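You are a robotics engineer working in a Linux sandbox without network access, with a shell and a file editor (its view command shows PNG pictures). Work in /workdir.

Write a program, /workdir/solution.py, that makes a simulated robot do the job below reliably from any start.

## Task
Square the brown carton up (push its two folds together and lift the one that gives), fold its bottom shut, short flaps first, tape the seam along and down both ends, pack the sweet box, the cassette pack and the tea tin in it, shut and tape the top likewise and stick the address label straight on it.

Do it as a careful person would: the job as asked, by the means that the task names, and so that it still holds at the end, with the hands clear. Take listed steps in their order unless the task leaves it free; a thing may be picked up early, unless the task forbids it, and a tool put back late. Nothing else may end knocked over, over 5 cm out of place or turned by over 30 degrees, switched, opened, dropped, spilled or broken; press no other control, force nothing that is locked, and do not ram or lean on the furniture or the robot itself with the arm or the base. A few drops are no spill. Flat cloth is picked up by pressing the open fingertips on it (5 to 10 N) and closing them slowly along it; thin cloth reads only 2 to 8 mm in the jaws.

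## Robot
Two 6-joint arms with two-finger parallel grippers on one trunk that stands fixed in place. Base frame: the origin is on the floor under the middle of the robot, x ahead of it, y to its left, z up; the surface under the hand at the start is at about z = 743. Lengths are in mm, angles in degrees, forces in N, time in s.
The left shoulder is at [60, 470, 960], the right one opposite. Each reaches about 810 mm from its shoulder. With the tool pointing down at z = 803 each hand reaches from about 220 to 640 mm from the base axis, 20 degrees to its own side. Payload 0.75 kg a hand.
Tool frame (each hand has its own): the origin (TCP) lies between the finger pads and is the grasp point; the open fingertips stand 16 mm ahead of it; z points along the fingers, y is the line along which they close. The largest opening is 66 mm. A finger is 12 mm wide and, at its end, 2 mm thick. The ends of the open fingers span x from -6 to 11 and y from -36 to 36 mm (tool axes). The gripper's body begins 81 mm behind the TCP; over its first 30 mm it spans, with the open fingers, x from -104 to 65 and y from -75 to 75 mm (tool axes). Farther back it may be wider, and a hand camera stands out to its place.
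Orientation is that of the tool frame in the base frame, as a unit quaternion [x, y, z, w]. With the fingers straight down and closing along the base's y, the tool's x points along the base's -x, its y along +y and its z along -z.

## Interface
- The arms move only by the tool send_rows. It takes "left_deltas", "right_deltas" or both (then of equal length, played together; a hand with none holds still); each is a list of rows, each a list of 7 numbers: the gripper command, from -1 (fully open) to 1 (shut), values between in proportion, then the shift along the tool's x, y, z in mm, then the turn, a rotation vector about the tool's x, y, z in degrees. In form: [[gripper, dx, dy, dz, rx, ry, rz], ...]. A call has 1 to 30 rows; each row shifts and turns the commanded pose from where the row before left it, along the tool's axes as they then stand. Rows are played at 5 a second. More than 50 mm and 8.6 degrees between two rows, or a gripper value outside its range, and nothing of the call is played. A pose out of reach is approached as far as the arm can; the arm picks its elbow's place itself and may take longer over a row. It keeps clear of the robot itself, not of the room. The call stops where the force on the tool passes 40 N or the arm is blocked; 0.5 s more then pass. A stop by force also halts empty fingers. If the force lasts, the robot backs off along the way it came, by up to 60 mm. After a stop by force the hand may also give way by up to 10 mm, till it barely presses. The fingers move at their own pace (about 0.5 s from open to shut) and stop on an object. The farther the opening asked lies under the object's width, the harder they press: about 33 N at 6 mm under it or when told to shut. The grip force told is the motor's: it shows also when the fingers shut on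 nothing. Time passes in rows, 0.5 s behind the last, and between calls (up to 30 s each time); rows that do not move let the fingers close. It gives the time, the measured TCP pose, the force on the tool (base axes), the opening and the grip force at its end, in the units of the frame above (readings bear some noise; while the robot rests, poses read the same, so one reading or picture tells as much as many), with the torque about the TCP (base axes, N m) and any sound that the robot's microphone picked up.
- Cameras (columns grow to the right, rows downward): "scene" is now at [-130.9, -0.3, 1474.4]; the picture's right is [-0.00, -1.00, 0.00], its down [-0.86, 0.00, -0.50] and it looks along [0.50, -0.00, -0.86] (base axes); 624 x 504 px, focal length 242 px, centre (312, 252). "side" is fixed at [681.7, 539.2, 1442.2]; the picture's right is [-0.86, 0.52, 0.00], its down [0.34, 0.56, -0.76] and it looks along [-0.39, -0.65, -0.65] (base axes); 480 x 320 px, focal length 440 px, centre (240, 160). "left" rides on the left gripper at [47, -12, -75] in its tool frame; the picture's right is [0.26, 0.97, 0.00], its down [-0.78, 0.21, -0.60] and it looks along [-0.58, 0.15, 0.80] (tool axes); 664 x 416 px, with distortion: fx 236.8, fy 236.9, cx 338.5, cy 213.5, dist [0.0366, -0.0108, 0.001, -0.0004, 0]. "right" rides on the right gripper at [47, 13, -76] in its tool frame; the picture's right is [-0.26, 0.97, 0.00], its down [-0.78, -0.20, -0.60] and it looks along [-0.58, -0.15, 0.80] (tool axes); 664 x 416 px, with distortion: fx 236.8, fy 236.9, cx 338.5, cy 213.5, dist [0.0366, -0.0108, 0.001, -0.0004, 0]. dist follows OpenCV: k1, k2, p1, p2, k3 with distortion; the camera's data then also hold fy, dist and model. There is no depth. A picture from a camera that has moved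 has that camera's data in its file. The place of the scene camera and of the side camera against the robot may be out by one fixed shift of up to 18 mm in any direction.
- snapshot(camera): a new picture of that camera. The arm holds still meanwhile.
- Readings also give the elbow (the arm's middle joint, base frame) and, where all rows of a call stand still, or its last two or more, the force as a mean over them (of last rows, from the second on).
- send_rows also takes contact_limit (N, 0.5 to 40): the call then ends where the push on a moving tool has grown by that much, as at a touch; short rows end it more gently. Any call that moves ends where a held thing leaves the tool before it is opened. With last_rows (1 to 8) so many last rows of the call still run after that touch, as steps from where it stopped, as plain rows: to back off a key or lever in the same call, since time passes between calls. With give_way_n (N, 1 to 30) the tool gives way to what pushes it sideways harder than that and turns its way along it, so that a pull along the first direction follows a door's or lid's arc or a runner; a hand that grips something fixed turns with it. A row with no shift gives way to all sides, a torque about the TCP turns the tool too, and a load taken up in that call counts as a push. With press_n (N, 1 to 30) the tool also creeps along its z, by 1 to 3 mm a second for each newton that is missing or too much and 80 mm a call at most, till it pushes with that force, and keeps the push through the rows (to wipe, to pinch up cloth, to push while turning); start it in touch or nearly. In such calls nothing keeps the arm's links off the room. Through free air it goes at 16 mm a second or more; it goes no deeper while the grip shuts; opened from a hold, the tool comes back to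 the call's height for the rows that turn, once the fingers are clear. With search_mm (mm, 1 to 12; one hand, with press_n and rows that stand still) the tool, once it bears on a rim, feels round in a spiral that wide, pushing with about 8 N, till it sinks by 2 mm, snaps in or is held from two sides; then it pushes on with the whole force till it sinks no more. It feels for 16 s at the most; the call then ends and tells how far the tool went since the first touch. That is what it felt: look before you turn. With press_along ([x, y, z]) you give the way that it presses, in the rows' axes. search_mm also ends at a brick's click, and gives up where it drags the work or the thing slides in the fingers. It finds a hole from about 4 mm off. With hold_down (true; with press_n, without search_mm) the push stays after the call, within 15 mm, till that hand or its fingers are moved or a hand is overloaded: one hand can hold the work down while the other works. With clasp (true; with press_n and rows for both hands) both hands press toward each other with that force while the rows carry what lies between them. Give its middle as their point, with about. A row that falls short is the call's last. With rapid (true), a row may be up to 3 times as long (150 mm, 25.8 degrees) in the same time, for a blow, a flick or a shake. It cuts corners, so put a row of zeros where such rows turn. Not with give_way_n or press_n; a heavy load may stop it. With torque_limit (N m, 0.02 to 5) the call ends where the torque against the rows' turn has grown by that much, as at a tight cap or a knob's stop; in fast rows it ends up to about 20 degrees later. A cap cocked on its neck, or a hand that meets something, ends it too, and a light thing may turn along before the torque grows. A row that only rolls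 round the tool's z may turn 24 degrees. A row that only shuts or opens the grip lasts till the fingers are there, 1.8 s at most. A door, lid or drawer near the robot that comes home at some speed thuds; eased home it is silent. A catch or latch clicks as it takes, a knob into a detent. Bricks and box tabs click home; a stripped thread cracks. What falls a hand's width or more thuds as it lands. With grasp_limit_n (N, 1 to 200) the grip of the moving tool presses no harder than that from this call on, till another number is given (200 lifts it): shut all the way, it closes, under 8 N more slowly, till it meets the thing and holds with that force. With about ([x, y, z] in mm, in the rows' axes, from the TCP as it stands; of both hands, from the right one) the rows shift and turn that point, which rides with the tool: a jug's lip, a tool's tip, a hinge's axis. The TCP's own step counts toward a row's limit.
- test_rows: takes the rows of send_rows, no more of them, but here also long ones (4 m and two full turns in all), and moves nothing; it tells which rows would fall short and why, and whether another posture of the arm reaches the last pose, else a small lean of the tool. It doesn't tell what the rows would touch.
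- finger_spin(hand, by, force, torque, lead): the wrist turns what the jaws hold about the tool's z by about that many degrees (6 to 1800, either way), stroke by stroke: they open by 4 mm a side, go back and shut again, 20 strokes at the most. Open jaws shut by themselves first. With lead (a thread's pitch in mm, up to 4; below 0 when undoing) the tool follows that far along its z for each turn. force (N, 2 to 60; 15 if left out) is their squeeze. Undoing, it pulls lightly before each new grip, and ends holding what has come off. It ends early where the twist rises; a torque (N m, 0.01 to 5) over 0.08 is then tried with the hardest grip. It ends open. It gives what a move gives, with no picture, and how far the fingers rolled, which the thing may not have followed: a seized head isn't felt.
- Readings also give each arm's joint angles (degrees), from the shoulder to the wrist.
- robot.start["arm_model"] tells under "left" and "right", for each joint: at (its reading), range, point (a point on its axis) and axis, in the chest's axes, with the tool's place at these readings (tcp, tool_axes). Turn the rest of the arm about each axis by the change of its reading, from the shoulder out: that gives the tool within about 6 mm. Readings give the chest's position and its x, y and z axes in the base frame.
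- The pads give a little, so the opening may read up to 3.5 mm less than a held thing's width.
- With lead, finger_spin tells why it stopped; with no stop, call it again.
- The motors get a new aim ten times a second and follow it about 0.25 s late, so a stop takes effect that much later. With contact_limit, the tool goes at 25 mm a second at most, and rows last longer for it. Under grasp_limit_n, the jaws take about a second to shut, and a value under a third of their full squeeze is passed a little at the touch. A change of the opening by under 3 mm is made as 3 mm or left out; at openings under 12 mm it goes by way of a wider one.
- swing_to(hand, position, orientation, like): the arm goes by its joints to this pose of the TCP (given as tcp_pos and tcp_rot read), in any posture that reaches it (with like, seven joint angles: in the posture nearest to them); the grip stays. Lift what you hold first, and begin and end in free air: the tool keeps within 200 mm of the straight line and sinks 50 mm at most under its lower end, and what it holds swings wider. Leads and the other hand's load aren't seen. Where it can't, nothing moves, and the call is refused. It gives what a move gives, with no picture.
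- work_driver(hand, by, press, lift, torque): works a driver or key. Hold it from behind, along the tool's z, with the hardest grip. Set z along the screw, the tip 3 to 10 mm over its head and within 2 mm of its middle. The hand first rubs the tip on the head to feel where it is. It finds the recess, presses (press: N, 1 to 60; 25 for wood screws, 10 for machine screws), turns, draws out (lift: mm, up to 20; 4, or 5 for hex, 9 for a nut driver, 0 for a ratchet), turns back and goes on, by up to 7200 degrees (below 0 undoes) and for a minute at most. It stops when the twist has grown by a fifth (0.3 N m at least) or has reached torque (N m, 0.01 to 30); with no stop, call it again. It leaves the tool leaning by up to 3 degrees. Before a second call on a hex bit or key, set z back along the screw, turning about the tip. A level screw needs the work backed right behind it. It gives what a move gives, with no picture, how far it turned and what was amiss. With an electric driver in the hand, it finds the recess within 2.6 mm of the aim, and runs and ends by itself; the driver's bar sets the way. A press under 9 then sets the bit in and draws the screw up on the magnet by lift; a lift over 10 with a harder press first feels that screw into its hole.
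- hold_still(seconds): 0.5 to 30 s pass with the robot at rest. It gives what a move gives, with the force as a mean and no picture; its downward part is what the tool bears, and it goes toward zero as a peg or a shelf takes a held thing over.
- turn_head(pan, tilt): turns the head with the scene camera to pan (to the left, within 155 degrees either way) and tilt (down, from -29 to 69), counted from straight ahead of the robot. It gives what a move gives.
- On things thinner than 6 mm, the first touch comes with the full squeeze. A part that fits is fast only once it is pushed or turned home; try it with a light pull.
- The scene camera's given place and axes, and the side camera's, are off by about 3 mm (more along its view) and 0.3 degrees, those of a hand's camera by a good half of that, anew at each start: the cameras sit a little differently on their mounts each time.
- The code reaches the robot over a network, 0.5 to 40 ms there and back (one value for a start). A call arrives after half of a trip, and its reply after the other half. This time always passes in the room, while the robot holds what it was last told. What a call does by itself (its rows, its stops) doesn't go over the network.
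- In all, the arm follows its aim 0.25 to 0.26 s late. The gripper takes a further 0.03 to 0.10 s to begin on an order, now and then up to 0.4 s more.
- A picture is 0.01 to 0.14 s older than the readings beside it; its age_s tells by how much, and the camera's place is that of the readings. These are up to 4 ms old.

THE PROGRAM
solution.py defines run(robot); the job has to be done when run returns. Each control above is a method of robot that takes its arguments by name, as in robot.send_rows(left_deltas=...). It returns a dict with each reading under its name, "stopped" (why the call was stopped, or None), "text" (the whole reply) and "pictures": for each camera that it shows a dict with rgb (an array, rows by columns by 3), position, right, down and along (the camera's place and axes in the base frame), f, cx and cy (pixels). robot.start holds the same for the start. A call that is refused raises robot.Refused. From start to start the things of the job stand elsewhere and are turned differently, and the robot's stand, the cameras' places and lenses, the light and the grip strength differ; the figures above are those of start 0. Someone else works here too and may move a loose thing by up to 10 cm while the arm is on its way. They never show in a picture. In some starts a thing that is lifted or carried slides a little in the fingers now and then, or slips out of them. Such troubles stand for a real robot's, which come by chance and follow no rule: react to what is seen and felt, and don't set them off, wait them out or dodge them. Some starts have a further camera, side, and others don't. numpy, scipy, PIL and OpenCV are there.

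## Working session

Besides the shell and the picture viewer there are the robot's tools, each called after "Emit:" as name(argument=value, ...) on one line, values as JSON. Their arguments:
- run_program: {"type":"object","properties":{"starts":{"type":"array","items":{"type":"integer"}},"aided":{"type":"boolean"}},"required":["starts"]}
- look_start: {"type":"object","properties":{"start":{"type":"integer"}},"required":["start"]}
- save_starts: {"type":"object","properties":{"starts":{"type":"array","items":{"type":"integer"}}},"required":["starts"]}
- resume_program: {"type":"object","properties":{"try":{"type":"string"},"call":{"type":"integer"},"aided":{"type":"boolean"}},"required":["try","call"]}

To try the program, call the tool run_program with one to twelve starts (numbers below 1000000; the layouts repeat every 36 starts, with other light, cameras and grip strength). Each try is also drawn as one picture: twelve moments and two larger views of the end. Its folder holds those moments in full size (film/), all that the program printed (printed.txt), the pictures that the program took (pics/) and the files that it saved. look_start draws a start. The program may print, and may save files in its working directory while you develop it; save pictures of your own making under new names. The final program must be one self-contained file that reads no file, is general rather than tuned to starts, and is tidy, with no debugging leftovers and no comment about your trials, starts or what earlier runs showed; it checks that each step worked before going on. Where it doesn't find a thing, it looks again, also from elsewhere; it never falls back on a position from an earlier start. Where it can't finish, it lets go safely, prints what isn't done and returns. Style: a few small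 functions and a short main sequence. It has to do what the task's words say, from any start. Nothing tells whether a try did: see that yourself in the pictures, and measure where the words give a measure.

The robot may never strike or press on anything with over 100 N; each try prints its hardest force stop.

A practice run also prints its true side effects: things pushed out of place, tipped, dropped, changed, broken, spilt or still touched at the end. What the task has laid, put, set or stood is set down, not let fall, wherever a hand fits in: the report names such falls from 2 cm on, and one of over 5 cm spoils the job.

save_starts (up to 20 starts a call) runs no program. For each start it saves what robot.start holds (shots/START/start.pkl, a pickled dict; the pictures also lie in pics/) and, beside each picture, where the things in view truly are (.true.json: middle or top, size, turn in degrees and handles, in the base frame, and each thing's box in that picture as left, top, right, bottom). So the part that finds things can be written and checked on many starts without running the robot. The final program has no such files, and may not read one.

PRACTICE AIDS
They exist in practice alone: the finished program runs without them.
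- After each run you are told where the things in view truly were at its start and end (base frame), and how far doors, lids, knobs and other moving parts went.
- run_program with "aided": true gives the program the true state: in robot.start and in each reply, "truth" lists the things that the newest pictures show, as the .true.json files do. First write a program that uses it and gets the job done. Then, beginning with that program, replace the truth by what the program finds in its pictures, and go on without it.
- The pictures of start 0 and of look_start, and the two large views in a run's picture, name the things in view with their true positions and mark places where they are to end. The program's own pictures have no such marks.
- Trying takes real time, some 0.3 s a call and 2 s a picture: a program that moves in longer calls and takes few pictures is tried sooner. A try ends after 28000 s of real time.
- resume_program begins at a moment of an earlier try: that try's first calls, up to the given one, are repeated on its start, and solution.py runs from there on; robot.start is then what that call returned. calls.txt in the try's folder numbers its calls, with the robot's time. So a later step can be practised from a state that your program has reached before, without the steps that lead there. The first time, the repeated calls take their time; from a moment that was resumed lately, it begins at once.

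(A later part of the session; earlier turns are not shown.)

```bash
cd /workdir && ls -la . src dev | head -150
```

```text
.:
total 96
drwxr-xr-x 11 agent agent  4096 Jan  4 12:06 .
drwxr-xr-x 22 root  root   4096 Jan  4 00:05 ..
drwxr-xr-x  2 agent agent  4096 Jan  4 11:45 __pycache__
drwxr-xr-x  3 agent agent  4096 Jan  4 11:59 dev
-rwxr-xr-x  1 agent agent   422 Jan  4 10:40 last
-rwxr-xr-x  1 agent agent   121 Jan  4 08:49 mk
-rwxr-xr-x  1 agent agent   172 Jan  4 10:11 mk2
-rwxr-xr-x  1 agent agent   186 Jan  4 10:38 mk3
drwxr-xr-x  2 agent agent  4096 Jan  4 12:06 old
drwxr-xr-x  2 agent agent  4096 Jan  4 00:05 pics
drwxr-xr-x 89 agent agent  4096 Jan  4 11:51 runs
drwxr-xr-x 38 agent agent  4096 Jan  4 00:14 shots
-rw-r--r--  1 agent agent 23667 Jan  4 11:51 solution.py
drwxr-xr-x  2 agent agent  4096 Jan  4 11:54 src
drwxr-xr-x  3 agent agent  4096 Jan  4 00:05 start0
drwxr-xr-x  2 agent agent  4096 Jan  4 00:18 v

dev:
total 180
drwxr-xr-x  3 agent agent 4096 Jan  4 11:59 .
drwxr-xr-x 11 agent agent 4096 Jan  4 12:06 ..
-rw-r--r--  1 agent agent 3564 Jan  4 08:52 ba.py
-rw-r--r--  1 agent agent 6593 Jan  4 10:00 bot1.py
-rw-r--r--  1 agent agent  467 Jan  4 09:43 box1.py
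-rw-r--r--  1 agent agent 2639 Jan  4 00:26 cal1.py
-rw-r--r--  1 agent agent 1856 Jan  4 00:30 cal2.py
-rw-r--r--  1 agent agent 1849 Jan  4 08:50 cal3.py
-rw-r--r--  1 agent agent  498 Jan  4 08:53 dims.pkl
-rw-r--r--  1 agent agent  107 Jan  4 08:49 dog.py
-rw-r--r--  1 agent agent  996 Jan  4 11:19 dry.py
-rw-r--r--  1 agent agent  895 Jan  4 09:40 e_1.py
-rw-r--r--  1 agent agent 1880 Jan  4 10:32 e_2.py
-rw-r--r--  1 agent agent 2294 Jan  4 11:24 e_3.py
-rw-r--r--  1 agent agent 1423 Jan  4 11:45 e_4.py
-rw-r--r--  1 agent agent 1755 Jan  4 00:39 e_cal.py
-rw-r--r--  1 agent agent 1423 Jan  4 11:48 e_label_ok.py
-rw-r--r--  1 agent agent 2323 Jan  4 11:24 e_pack_ok.py
-rw-r--r--  1 agent agent 1925 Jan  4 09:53 e_short_ok.py
-rw-r--r--  1 agent agent 2022 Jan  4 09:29 e_sq.py
-rw-r--r--  1 agent agent 2022 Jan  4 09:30 e_sq_ok.py
-rw-r--r--  1 agent agent 1085 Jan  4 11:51 e_survey.py
-rw-r--r--  1 agent agent 1880 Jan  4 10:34 e_tape1.py
-rw-r--r--  1 agent agent 1671 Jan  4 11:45 e_tape_ok.py
-rw-r--r--  1 agent agent 1689 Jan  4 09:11 e_thr.py
-rw-r--r--  1 agent agent 2294 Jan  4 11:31 e_top.py
-rw-r--r--  1 agent agent 1127 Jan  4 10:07 gun1.py
-rw-r--r--  1 agent agent 2127 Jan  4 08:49 kin.py
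-rw-r--r--  1 agent agent  511 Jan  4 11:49 lay.py
-rw-r--r--  1 agent agent  402 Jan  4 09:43 lg.py
-rw-r--r--  1 agent agent 2011 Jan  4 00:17 lib0.py
-rw-r--r--  1 agent agent  832 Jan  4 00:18 mont.py
-rw-r--r--  1 agent agent  415 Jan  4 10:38 off.py
-rw-r--r--  1 agent agent 1378 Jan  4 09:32 rect.py
-rw-r--r--  1 agent agent  864 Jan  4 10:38 shim.py
drwxr-xr-x  2 agent agent 4096 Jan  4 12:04 st
-rw-r--r--  1 agent agent  805 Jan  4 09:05 stiff.py
-rw-r--r--  1 agent agent  657 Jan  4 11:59 survey_test.py
-rw-r--r--  1 agent agent 1667 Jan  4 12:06 sv.py
-rw-r--r--  1 agent agent 3228 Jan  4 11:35 t_cell.py
-rw-r--r--  1 agent agent 2329 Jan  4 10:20 t_state.py
-rw-r--r--  1 agent agent  995 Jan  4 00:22 top.py
-rw-r--r--  1 agent agent 3194 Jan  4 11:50 views.py
-rw-r--r--  1 agent agent 2051 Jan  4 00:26 vis.py

src:
total 68
drwxr-xr-x  2 agent agent  4096 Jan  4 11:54 .
drwxr-xr-x 11 agent agent  4096 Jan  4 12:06 ..
-rw-r--r--  1 agent agent  5670 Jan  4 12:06 p1_math.py
-rw-r--r--  1 agent agent  5837 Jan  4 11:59 p2_shapes.py
-rw-r--r--  1 agent agent 10438 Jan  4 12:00 p3_vision.py
-rw-r--r--  1 agent agent 11513 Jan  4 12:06 p4_arms.py
-rw-r--r--  1 agent agent  6320 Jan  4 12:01 p5_cell.py
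-rw-r--r--  1 agent agent 11799 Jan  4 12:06 p6_ways.py
```

```bash
cd /workdir && cat src/p1_math.py src/p2_shapes.py src/p3_vision.py
```

```text
"""Make up a flat carton, pack it, tape it and label it with a two-armed robot (mm, degrees, N)."""
import itertools
from collections import namedtuple

import cv2
import numpy as np
from scipy.spatial.transform import Rotation

# ---------------------------------------------------------------- geometry

X, Y, UP = np.eye(3)
ZERO = np.zeros(3)
CORNERS = np.array(list(itertools.product((-1.0, 1.0), repeat=3)))


class Failed(Exception):
    """A step did not work."""


def first(entry):
    return entry[0]


def best_of(entries, enough=10, patience=2):
    """The entry with the best rating. The longer the search lasts, the lower a rating is enough to end it."""
    best = None
    for i, entry in enumerate(entries):
        best = max(best or entry, entry, key=first)
        if best[0] > max(enough - i / patience, enough / 2):
            break
    return best


def norm(v):
    return np.linalg.norm(v, axis=-1)


def unit(v):
    return np.asarray(v, float) / norm(v)


def sin(angle):
    return np.sin(np.radians(angle))


def cos(angle):
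    return np.cos(np.radians(angle))


def acos(value):
    return np.degrees(np.arccos(np.clip(value, -1, 1)))


def heading(v):
    return np.degrees(np.arctan2(v[1], v[0]))


def wrap(angle, period=360):
    return (angle + period / 2) % period - period / 2


def rot(vector):
    """The rotation matrix of a rotation vector, or those of a list of them."""
    vector = np.radians(np.asarray(vector, float))
    return cv2.Rodrigues(vector)[0] if vector.ndim == 1 else Rotation.from_rotvec(vector).as_matrix()


def rotvec(R):
    return np.degrees(Rotation.from_matrix(R[:3, :3]).as_rotvec())


def pose(p=ZERO, R=np.eye(3)):
    T = np.zeros(max(np.shape(p)[:-1], R.shape[:-2]) + (4, 4))
    T[..., :3, :3], T[..., :3, 3], T[..., 3, 3] = R, p, 1
    return T


def turn(vector, about=ZERO):
    """The turn by a rotation vector about a point."""
    R = rot(vector)
    return pose(about - R @ about, R)


def inv(T):
    return np.linalg.inv(T)


def apply(T, points):
    points = np.asarray(points, float)
    return points @ T[..., :3, :3].swapaxes(-1, -2) + (T[..., :3, 3] if points.ndim == 1 else T[..., None, :3, 3])


def axes(z, x):
    """The orientation with this z axis whose x axis is nearest to the given one."""
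    z = unit(z)
    y = unit(np.cross(z, x))
    return np.column_stack([np.cross(y, z), y, z])


def between(A, B, shares):
    return pose(A[:3, 3] + np.outer(shares, (B - A)[:3, 3]), A[:3, :3] @ rot(np.outer(shares, rotvec(inv(A) @ B))))


def steps(A, B, length, angle):
    """How many steps of this length and angle lead from one pose to the other."""
    turned = acos((np.sum(A[:3, :3] * B[:3, :3]) - 1) / 2)
    return int(max(norm((A - B)[:3, 3]) / length, turned / angle)) + 1


def shares(count):
    return np.arange(1, count + 1) / count


# ---------------------------------------------------------------- the arms' build

SIDE = {"left": 1, "right": -1}
SHOULDER = {hand: np.array([60, 470.0 * side, 960]) for hand, side in SIDE.items()}
UPPER_ARM, FOREARM, HAND, ELBOW_BEND = 305.94, 300.0, 199.8, 11.31
TOOL_AXES = axes(X, -UP)
LOWEST, HIGHEST = np.array([[-100, -95, 28, -166, -99, -166], [120, 65, 168, 166, 120, 166]])


def links(hand, q):
    """The poses of the upper arm, the forearm, the wrist and the tool, for a posture or a list of them."""
    q = (np.asarray(q) * [-SIDE[hand], 1, 1, -SIDE[hand], 1, -SIDE[hand]]).T[..., None]
    waist = rot(UP * q[0])
    upper = pose(SHOULDER[hand], waist @ rot(Y * (q[1] + ELBOW_BEND - 90)))
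    fore = pose(apply(upper, X * UPPER_ARM), waist @ rot(Y * (q[1] + q[2] - 90)) @ rot(X * q[3]))
    wrist = fore @ pose(X * FOREARM, rot(Y * q[4]))
    return upper, fore, wrist, wrist @ pose(X * HAND, rot(X * q[5]) @ TOOL_AXES)


def forward(hand, q):
    return links(hand, q)[3]


def inverse(hand, poses, bend=1):
    """The postures along a list of poses, with the wrist bent down (1) or up (-1)."""
    wrist = poses[:, :3, 3] - HAND * poses[:, :3, 2] - SHOULDER[hand]
    d, waist = np.minimum(norm(wrist), UPPER_ARM + FOREARM), heading(wrist.T)
    lift = acos(wrist[:, 2] / norm(wrist)) - acos((UPPER_ARM**2 + d * d - FOREARM**2) / (2 * UPPER_ARM * d))
    elbow = 180 - acos((UPPER_ARM**2 + FOREARM**2 - d * d) / (2 * UPPER_ARM * FOREARM))
    fore = rot(np.outer(waist, UP)) @ rot(np.outer(lift + elbow - 90, Y))
    M = np.moveaxis(fore.swapaxes(1, 2) @ poses[:, :3, :3] @ TOOL_AXES.T, 0, 2)
    roll, spin = (np.unwrap(heading(bend * np.array(v)), period=360) for v in ((-M[2, 0], M[1, 0]), (M[0, 2], M[0, 1])))
    short = (norm(wrist) - d) / 2
    q = [waist, lift - ELBOW_BEND, elbow + ELBOW_BEND - short, roll, bend * acos(M[0, 0]), spin]
    return np.column_stack(q) * [-SIDE[hand], 1, 1, -SIDE[hand], 1, -SIDE[hand]]


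def shifted(hand, q, shift):
    """The posture that shifts the tool with the wrist's joints left as they are."""
    q, goal = np.array(q, float), forward(hand, q)[:3, 3] + shift
    for _ in range(5):
        now, *nudged = forward(hand, q + np.eye(4, 6, -1))[:, :3, 3]
        J = np.array(nudged) - now
        q[:3] += np.linalg.solve(J @ J.T + 0.5 * np.eye(3), J @ (goal - now))
    return np.clip(q, LOWEST, HIGHEST)


def joint_torques(hand, q, force, point):
    """The torques (N m) with which a point of the tool pushes with this force."""
    upper, fore, wrist, tool = links(hand, q)
    mirror = -SIDE[hand]
    ways = [mirror * UP, upper[:3, 1], upper[:3, 1], mirror * fore[:3, 0], wrist[:3, 1], mirror * wrist[:3, 0]]
    levers = apply(tool, point) - np.array([upper, upper, fore, wrist, wrist, wrist])[:, :3, 3]
    return np.cross(ways, levers) @ force / 1000


# ---------------------------------------------------------------- shapes

# A block's pose, its half sizes, the lines that show on it, and its colour where that helps to find it.
Part = namedtuple("Part", "T half edges colour")
EDGE_ENDS = [(i, j) for i in range(8) for j in range(i) if bin(i ^ j).count("1") == 1]
NO_EDGES = np.zeros((0, 2, 3))
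PURPLE, BLUE, GREEN, RED = (95, 48, 80), (45, 78, 130), (65, 105, 58), (175, 58, 48)
BROWN, BLACK, WHITE = (165, 120, 78), (52, 50, 48), (205, 188, 168)


def block(T, low, high, colour=None):
    low, high = np.array(low, float), np.array(high, float)
    half = np.abs(high - low) / 2
    return Part(T @ pose((low + high) / 2), half, (CORNERS * half)[EDGE_ENDS], colour)


def drum(T, centre, radius, low, high, colour=None, rims=(1,)):
    angles, half = np.linspace(0, 360, 17 if radius > 20 else 11), (high - low) / 2
    ring = np.column_stack([cos(angles), sin(angles), 0 * angles]) * radius / cos(0.42 * angles[1])
    edges = np.concatenate([np.stack([ring[:-1], ring[1:]], 1) + UP * rim * half for rim in rims])
    return Part(T @ pose([*centre, low + half]), np.array([0.8 * radius, 0.8 * radius, half]), edges, colour)


def balls(radius, *points):
    return np.array([[*point, radius] for point in points], float)


GRIPPER = [((-38, -75, -111), (38, 75, -72)), ((-104, -28, -125), (-38, 28, -75)), ((38, -28, -105), (65, 28, -68))]
LINK_BALLS = [balls(55, (200, 0, 20), (300, 0, 20)), balls(42, *np.outer(range(60, 301, 60), X)),
              balls(38, X * 40, X * 70),
              np.vstack([balls(21, *itertools.product((-19, 19), (-56, -19, 19, 56), [-91])),
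                         balls(28, (-80, 0, -100), (-55, 0, -100)), balls(18, (48, 0, -86)),
                         *[balls(0, *itertools.product(*zip(*box))) for box in GRIPPER]])]
BODY_BALLS = sum(map(len, LINK_BALLS))
PLATE = block(pose(), (-310, -605, 770), (176, 605, 834))
TRUNK = [PLATE, block(pose(), (-250, -45, 830), (-160, 45, 1400)), block(pose(), (-250, -70, 1380), (-80, 70, 1550)),
         *[block(pose(place), (-70, -70, -130), (70, 70, 20)) for place in SHOULDER.values()]]


def finger_points(width, side):
    """The corners of a finger in the tool frame."""
    sections = [(16, -6, 7, 2.5), (-38, -12, 22, 25), (-66, -14, 22, 26)]
    return np.array([[x, side * (width / 2 + y), z] for z, a, b, t in sections for x in (a, b) for y in (0, t)])


def arm_balls(hand, q, width, held):
    """The middles and radii of balls that fill an arm and what it holds, for a list of postures."""
    fingers = [balls(r, (2, side * (width / 2 + y), z)) for side in (1, -1)
               for y, z, r in ((1, 12, 4), (6, -10, 9), (12, -35, 15), (13, -58, 17))]
    sets = [*LINK_BALLS[:3], np.vstack([LINK_BALLS[3], *fingers, held])]
    return np.concatenate([apply(T, s[:, :3]) for T, s in zip(links(hand, q), sets)], 1), np.vstack(sets)[:, 3]


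def arm_parts(hand, q):
    upper, fore, wrist, tool = links(hand, q)
    return [block(upper, (-30, -45, -40), (335, 45, 85)), block(fore, (-30, -42, -42), (325, 42, 42)),
            block(wrist, (0, -35, -35), (90, 35, 35)), *[block(tool, *box) for box in GRIPPER]]


def distance(points, parts):
    """How far each point is from the nearest of the parts; below 0 inside of one."""
    nearest = np.full(points.shape[:-1], 999.0)
    for part in parts:
        out = np.abs(apply(inv(part.T), points)) - part.half
        nearest = np.minimum(nearest, norm(np.maximum(out, 0)) + np.minimum(out.max(-1), 0))
    return nearest


CARD = 3.5                          # the carton's board
LENGTH, WIDTH, FLAP = 220, 150, 75.5
END, FLANK, LID = LENGTH / 2 + CARD, WIDTH / 2 + CARD, 54.7     # from its middle to its outer faces


def carton_walls(T, square):
    """Each wall's frame (x along it, y into the carton, z to the upper flaps), half length and half height."""
    corner = T @ pose((-LENGTH / 2 - WIDTH / 2 * cos(square), -WIDTH / 2 * sin(square), 0))
    for length, height, bend in [(LENGTH, 53, square), (WIDTH, 49, 180 - square)] * 2:
        yield corner @ pose((length / 2, -CARD / 2, 0)), length / 2, height
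        corner = corner @ pose(X * length, rot(UP * bend))


def carton_parts(T, square, upper, lower):
    parts = []
    for i, (wall, length, height) in enumerate(carton_walls(T, square)):
        parts.append(block(wall, (-length, -CARD / 2, -height), (length, CARD / 2, height), BROWN))
        for way, angle in ((1, upper[i]), (-1, lower[i])):
            hinge, half = wall @ pose(UP * way * height, rot(-X * way * angle)), length - (1, 4)[i % 2]
            parts.append(block(hinge, (-half, -CARD / 2, 0), (half, CARD / 2, way * FLAP), BROWN))
    return parts


GOODS = {"sweet box": (150, 44, 36), "cassette pack": (110, 36, 70), "tea tin": (54, 54, 70)}
ROLLER = np.array([141.0, -51, 29])      # on the tape gun
GUN_BALLS = np.vstack([balls(32, (60, 10, 29), (8, 10, 29), (34, 36, 29), (34, -16, 29)), balls(18, (-140, -17, 29)),
                       balls(29, (128, -40, 29), (90, -30, 29))])
HINGE = np.array([LENGTH + CARD, WIDTH + CARD]) / 2      # how far the short and the long flaps' hinges are from the middle


SHAPES = {
    "sweet box": lambda T: [block(T, (-75, -22, 0), (75, 22, 36), PURPLE)],
    "cassette pack": lambda T: [block(T, (-55, -18, 0), (55, 18, 70), BLUE)],
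    "tea tin": lambda T: [drum(T, (0, 0), 27, 0, 70, GREEN, (1, -1))],
    "tape gun": lambda T: [block(T, (-153, -28, 14), (-24, -7.5, 43), RED), drum(T, (35, 8.5), 38.5, 52, 52.5, RED),
                           drum(T, (35, 8.5), 54, 3, 52.5), drum(T, ROLLER[:2], 12, 3, 53)],
    "feeder": lambda T: [block(T, (-59.3, -49.5, 0), (59.3, 58, 73.3), BLACK), block(T, (-30, -83.3, 75.2), (30, 6.7, 75.3), WHITE)],
    "leaflet": lambda T: [block(T @ pose(Y * -92, rot(X * 61.3)), (-211, 0, -0.5), (211, 302, 0), WHITE)],
}
# ---------------------------------------------------------------- matching shapes to pictures


class View:
    """A picture, with the arms' readings at that moment."""

    def __init__(self, camera, picture, joints, widths):
        self.camera, self.picture, self.joints, self.widths = camera, picture, joints, widths
        self.rgb = np.ascontiguousarray(picture["rgb"], np.uint8)
        self.told = pose(picture["position"], axes(picture["along"], picture["right"]))
        self.blurs, self.mask = {}, None

    def place(self, state):
        """Where the camera truly is."""
        error = state[self.camera + " camera"]
        if self.camera == "scene":
            return pose(self.told[:3, 3] + error[:3], rot(error[3:]) @ self.told[:3, :3])
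        hand, q = self.camera, self.joints[self.camera]
        return forward(hand, q + state[hand]) @ inv(forward(hand, q)) @ self.told @ pose(error[:3], rot(error[3:]))

    def pixels(self, points):
        """The pixels of points given in the camera's axes."""
        c, z = self.picture, np.maximum(points[..., 2], 1.0)
        x, y = points[..., 0] / z, points[..., 1] / z
        if c.get("dist") is not None:
            r = np.minimum(x * x + y * y, 3.0)
            bulge = 1 + c["dist"][0] * r + c["dist"][1] * r * r
            x, y = x * bulge + c["dist"][3] * r, y * bulge + c["dist"][2] * r
        return np.clip(np.stack([c["cx"] + c["f"] * x, c["cy"] + c.get("fy", c["f"]) * y], -1) - 0.5, -9000, 9000)

    def project(self, state, points):
        return self.pixels(apply(inv(self.place(state)), points))

    def blurred(self, sigma):
        if sigma not in self.blurs:
            self.blurs[sigma] = cv2.GaussianBlur(np.sqrt(self.rgb.astype(np.float32) + 10) / 6, (0, 0), sigma)
        return self.blurs[sigma]

    def clear(self, state):
        """The mask of the pixels that no arm hides."""
        if self.mask is not None:
            return self.mask
        mask = np.zeros(self.rgb.shape[:2], np.uint8)
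        mask[2:-2, 2:-2] = 1
        for hand in SIDE:
            q = self.joints[hand] + state[hand]
            hulls = [apply(forward(hand, q), finger_points(self.widths[hand], side)) for side in (1, -1)]
            if hand != self.camera:
                hulls += [apply(part.T, CORNERS * part.half) for part in arm_parts(hand, q)]
            for hull in hulls:
                hull = apply(inv(self.place(state)), hull)
                if hull[:, 2].min() > 5:
                    cv2.fillConvexPoly(mask, cv2.convexHull(self.pixels(hull).astype(np.int32)), 0)
        self.mask = cv2.erode(mask, np.ones((3, 3) if self.camera == "scene" else (15, 15), np.uint8))
        return self.mask


def sample(image, uv):
    flat = uv.reshape(-1, 2).astype(np.float32)
    grid = np.resize(flat, (len(flat) // 1000 + 1, 1000, 2))
    values = cv2.remap(image, grid, None, cv2.INTER_LINEAR, borderMode=cv2.BORDER_REPLICATE)
    return values.reshape(-1, *image.shape[2:])[:len(flat)].reshape(uv.shape[:-1] + image.shape[2:])


def hidden(eye, points, parts):
    result = np.zeros(points.shape[:-1], bool)
    for part in parts:
        start, half = apply(inv(part.T), eye), part.half - 0.3
        if half.min() > 0:
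            ray = apply(inv(part.T), points) - start + 1e-9
            a, b = (-half - start) / ray, (half - start) / ray
            enter, leave = np.minimum(a, b).max(-1), np.maximum(a, b).min(-1)
            result |= (enter < leave) & (enter > 0) & (enter < 1)
    return result


def seen_strokes(view, state, parts, others=(), pixels=10, masked=True):
    """Short pieces of the parts' edges that are in sight: the part of each, and its ends on that part."""
    eye, owners, ends = view.place(state)[:3, 3], [], [NO_EDGES]
    for i, part in enumerate(parts):
        for a, b in part.edges:
            size = max(12, pixels * norm(apply(part.T, (a + b) / 2) - eye) / view.picture["f"])
            if norm(b - a) > 6:
                cuts = np.linspace(a, b, max(1, round(norm(b - a) / size)) + 1)
                ends.append(np.stack([cuts[:-1], cuts[1:]], 1) / part.half)
                owners += [i] * (len(cuts) - 1)
    owners, ends = np.array(owners, int), np.concatenate(ends)
    world = stroke_ends(parts, owners, ends)
    local = apply(inv(view.place(state)), world)
    uv = view.pixels(local)
    keep = (local[..., 2].min(1) > 15) & (norm(uv[:, 1] - uv[:, 0]) > 2) & ~hidden(eye, world.mean(1), [*parts, *others])
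    if masked:
        keep &= sample(view.clear(state), uv).all(1)
    return owners[keep], ends[keep]


def stroke_ends(parts, owners, ends):
    T = np.array([part.T * (*part.half, 1) for part in parts])[owners]
    return np.einsum("nij,nkj->nki", T[:, :3, :3], ends) + T[:, None, :3, 3]


def across(uv, count=5):
    """Points along strokes given by their ends, and the strokes' normals."""
    way = uv[..., 1, :] - uv[..., 0, :]
    points = uv[..., :1, :] + way[..., None, :] * np.linspace(0.1, 0.9, count)[:, None]
    return points, way[..., ::-1] * (1, -1) / (norm(way)[..., None] + 1e-6)


def edge_score(view, uv, sigma):
    """For each stroke, how clearly (0 to 1) the picture has an edge along it."""
    points, normal = across(uv, 3)
    reach, image = normal[..., None, :] * (0.5 + sigma), view.blurred(sigma)
    steps = sample(image, points + reach) - sample(image, points - reach)
    mean = steps.mean(-2)
    strength = np.maximum(norm(mean) - 0.8 * norm(steps - mean[..., None, :]).mean(-1), 0)
    return strength / (strength + 0.08)


def likeness(view, uv, colour):
    """How like the colour (0 to 1) these pixels are, in any light."""
    ratio = 2 * np.log(sample(view.blurred(0.7), uv) * 6 / np.sqrt(np.add(colour, 10)))
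    light = ratio.mean(-1, keepdims=True)
    return np.exp(-((ratio - light) ** 2).sum(-1) / 0.09 - light[..., 0] ** 2 / 0.6)


def find_edges(view, uv, reach):
    """For each stroke the nearest clear edge: a point on it, its normal and a weight."""
    points, normal = across(uv, 7)
    offsets = np.arange(-reach - 1.5, reach + 1.6, 0.5)
    profile = sample(view.blurred(0.7), points[:, None] + offsets[:, None, None] * normal[:, None, None]).mean(2)
    slope, offsets = norm(profile[:, 2:] ** 2 - profile[:, :-2] ** 2), offsets[2:-2]
    slope /= 2 * profile.mean((1, 2))[:, None]
    before, peak, after = slope[:, :-2], slope[:, 1:-1], slope[:, 2:]
    merit = ((peak >= before) & (peak > after)) * peak / (peak + 0.06) * np.exp(-0.7 * (offsets / reach) ** 2)
    pick = np.arange(len(uv)), merit.argmax(1)
    fine = 0.25 * (after[pick] - before[pick]) / (np.abs(2 * peak[pick] - before[pick] - after[pick]) + 1e-6)
    weight = np.clip((peak[pick] - 0.015) / 0.04, 0, 1) * (merit[pick] > 0)
    return uv.mean(1) + normal * (offsets[pick[1]] + np.clip(fine, -1, 1))[:, None], normal, weight


def fit_edges(views, state, shape, priors, others=(), reaches=(4, 3, 2, 1.5)):
    """Adjust the entries of state named in priors (mean, spread) till shape(state) lies on the pictures' edges.

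    Gives, for each view, the share of the strokes that met an edge."""
    slots = [(name, i) for name, (_, spread) in priors.items() for i in np.flatnonzero(spread)]
    mean, spread = (np.array([priors[name][k][i] for name, i in slots], float) for k in (0, 1))
    for reach in reaches:
        parts = shape(state)
        strokes = [seen_strokes(view, state, parts, others) for view in views]
        found = [find_edges(view, view.project(state, stroke_ends(parts, *s)), reach)
                 for view, s in zip(views, strokes)]

        def misses():
            now = shape(state)
            return np.concatenate([((view.project(state, stroke_ends(now, *s)).mean(1) - f[0]) * f[1]).sum(1)
                                   for view, s, f in zip(views, strokes, found)])

        miss, weight, columns = misses(), np.concatenate([f[2] for f in found]), []
        for name, i in slots:
            state[name][i] += 0.02
            columns.append((misses() - miss) / 0.02)
            state[name][i] -= 0.02
        J, step = np.array(columns).T, np.zeros(len(slots))
        pull = (np.array([state[name][i] for name, i in slots]) - mean) / spread**2
        for scale in np.geomspace(reach, 0.25 * reach, 6):
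            w = weight / (1 + ((miss + J @ step) / scale) ** 2) ** 2
            step = -np.linalg.solve(J.T @ (J * w[:, None]) + np.diag(spread**-2.0), J.T @ (w * miss) + pull)
        for (name, i), change in zip(slots, step):
            state[name][i] += change
    met = np.split(weight * (np.abs(miss + J @ step) < 1), np.cumsum([len(f[2]) for f in found])[:-1])
    return np.array([m.sum() / (len(m) + 3) for m in met])


def match(view, state, parts, others, shifts, blur):
    """How well (0 to 1) the parts match the picture by edges and colour when they are moved by each of the shifts."""
    def mean_in_sight(values, points):
        seen = ~hidden(view.place(state)[:3, 3], points, others) * sample(view.clear(state), view.project(state, points))
        return (values * seen).sum(1) / (seen.sum(1) + 0.1 * seen.shape[1] + 0.1)

    spots = [(apply(part.T, 0.75 * CORNERS * part.half) + shifts[:, None], part.colour) for part in parts if part.colour]
    colours = mean_in_sight(np.hstack([likeness(view, view.project(state, points), colour) for points, colour in spots]),
                            np.hstack([points for points, _ in spots]))
    likely, edges = colours >= 0.75 * colours.max(), np.zeros(len(shifts))
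    ends = stroke_ends(parts, *seen_strokes(view, state, parts, (), 9 * blur, masked=False))
    if len(ends):
        ends = ends[::len(ends) // 120 + 1] + shifts[likely, None, None]
        edges[likely] = mean_in_sight(edge_score(view, view.project(state, ends), blur), ends.mean(2))
    return edges * np.sqrt(colours)


def search(score, start, spread, count=300, rounds=6):
    """The best of clouds of trial values that close in on the highest score."""
    random = np.random.default_rng(0)
    mean, cover, best = np.array(start, float), np.diag(np.square(spread, dtype=float)), np.array(start, float)
    for _ in range(rounds):
        trials = np.vstack([best, random.multivariate_normal(mean, cover, count)])
        elite = trials[np.argsort(-score(trials))[:max(8, count // 15)]]
        cover = 0.5 * (elite - mean).T @ (elite - mean) / len(elite) + 0.5 * np.atleast_2d(np.cov(elite.T))
        best, mean = elite[0], elite.mean(0)
    return best
```

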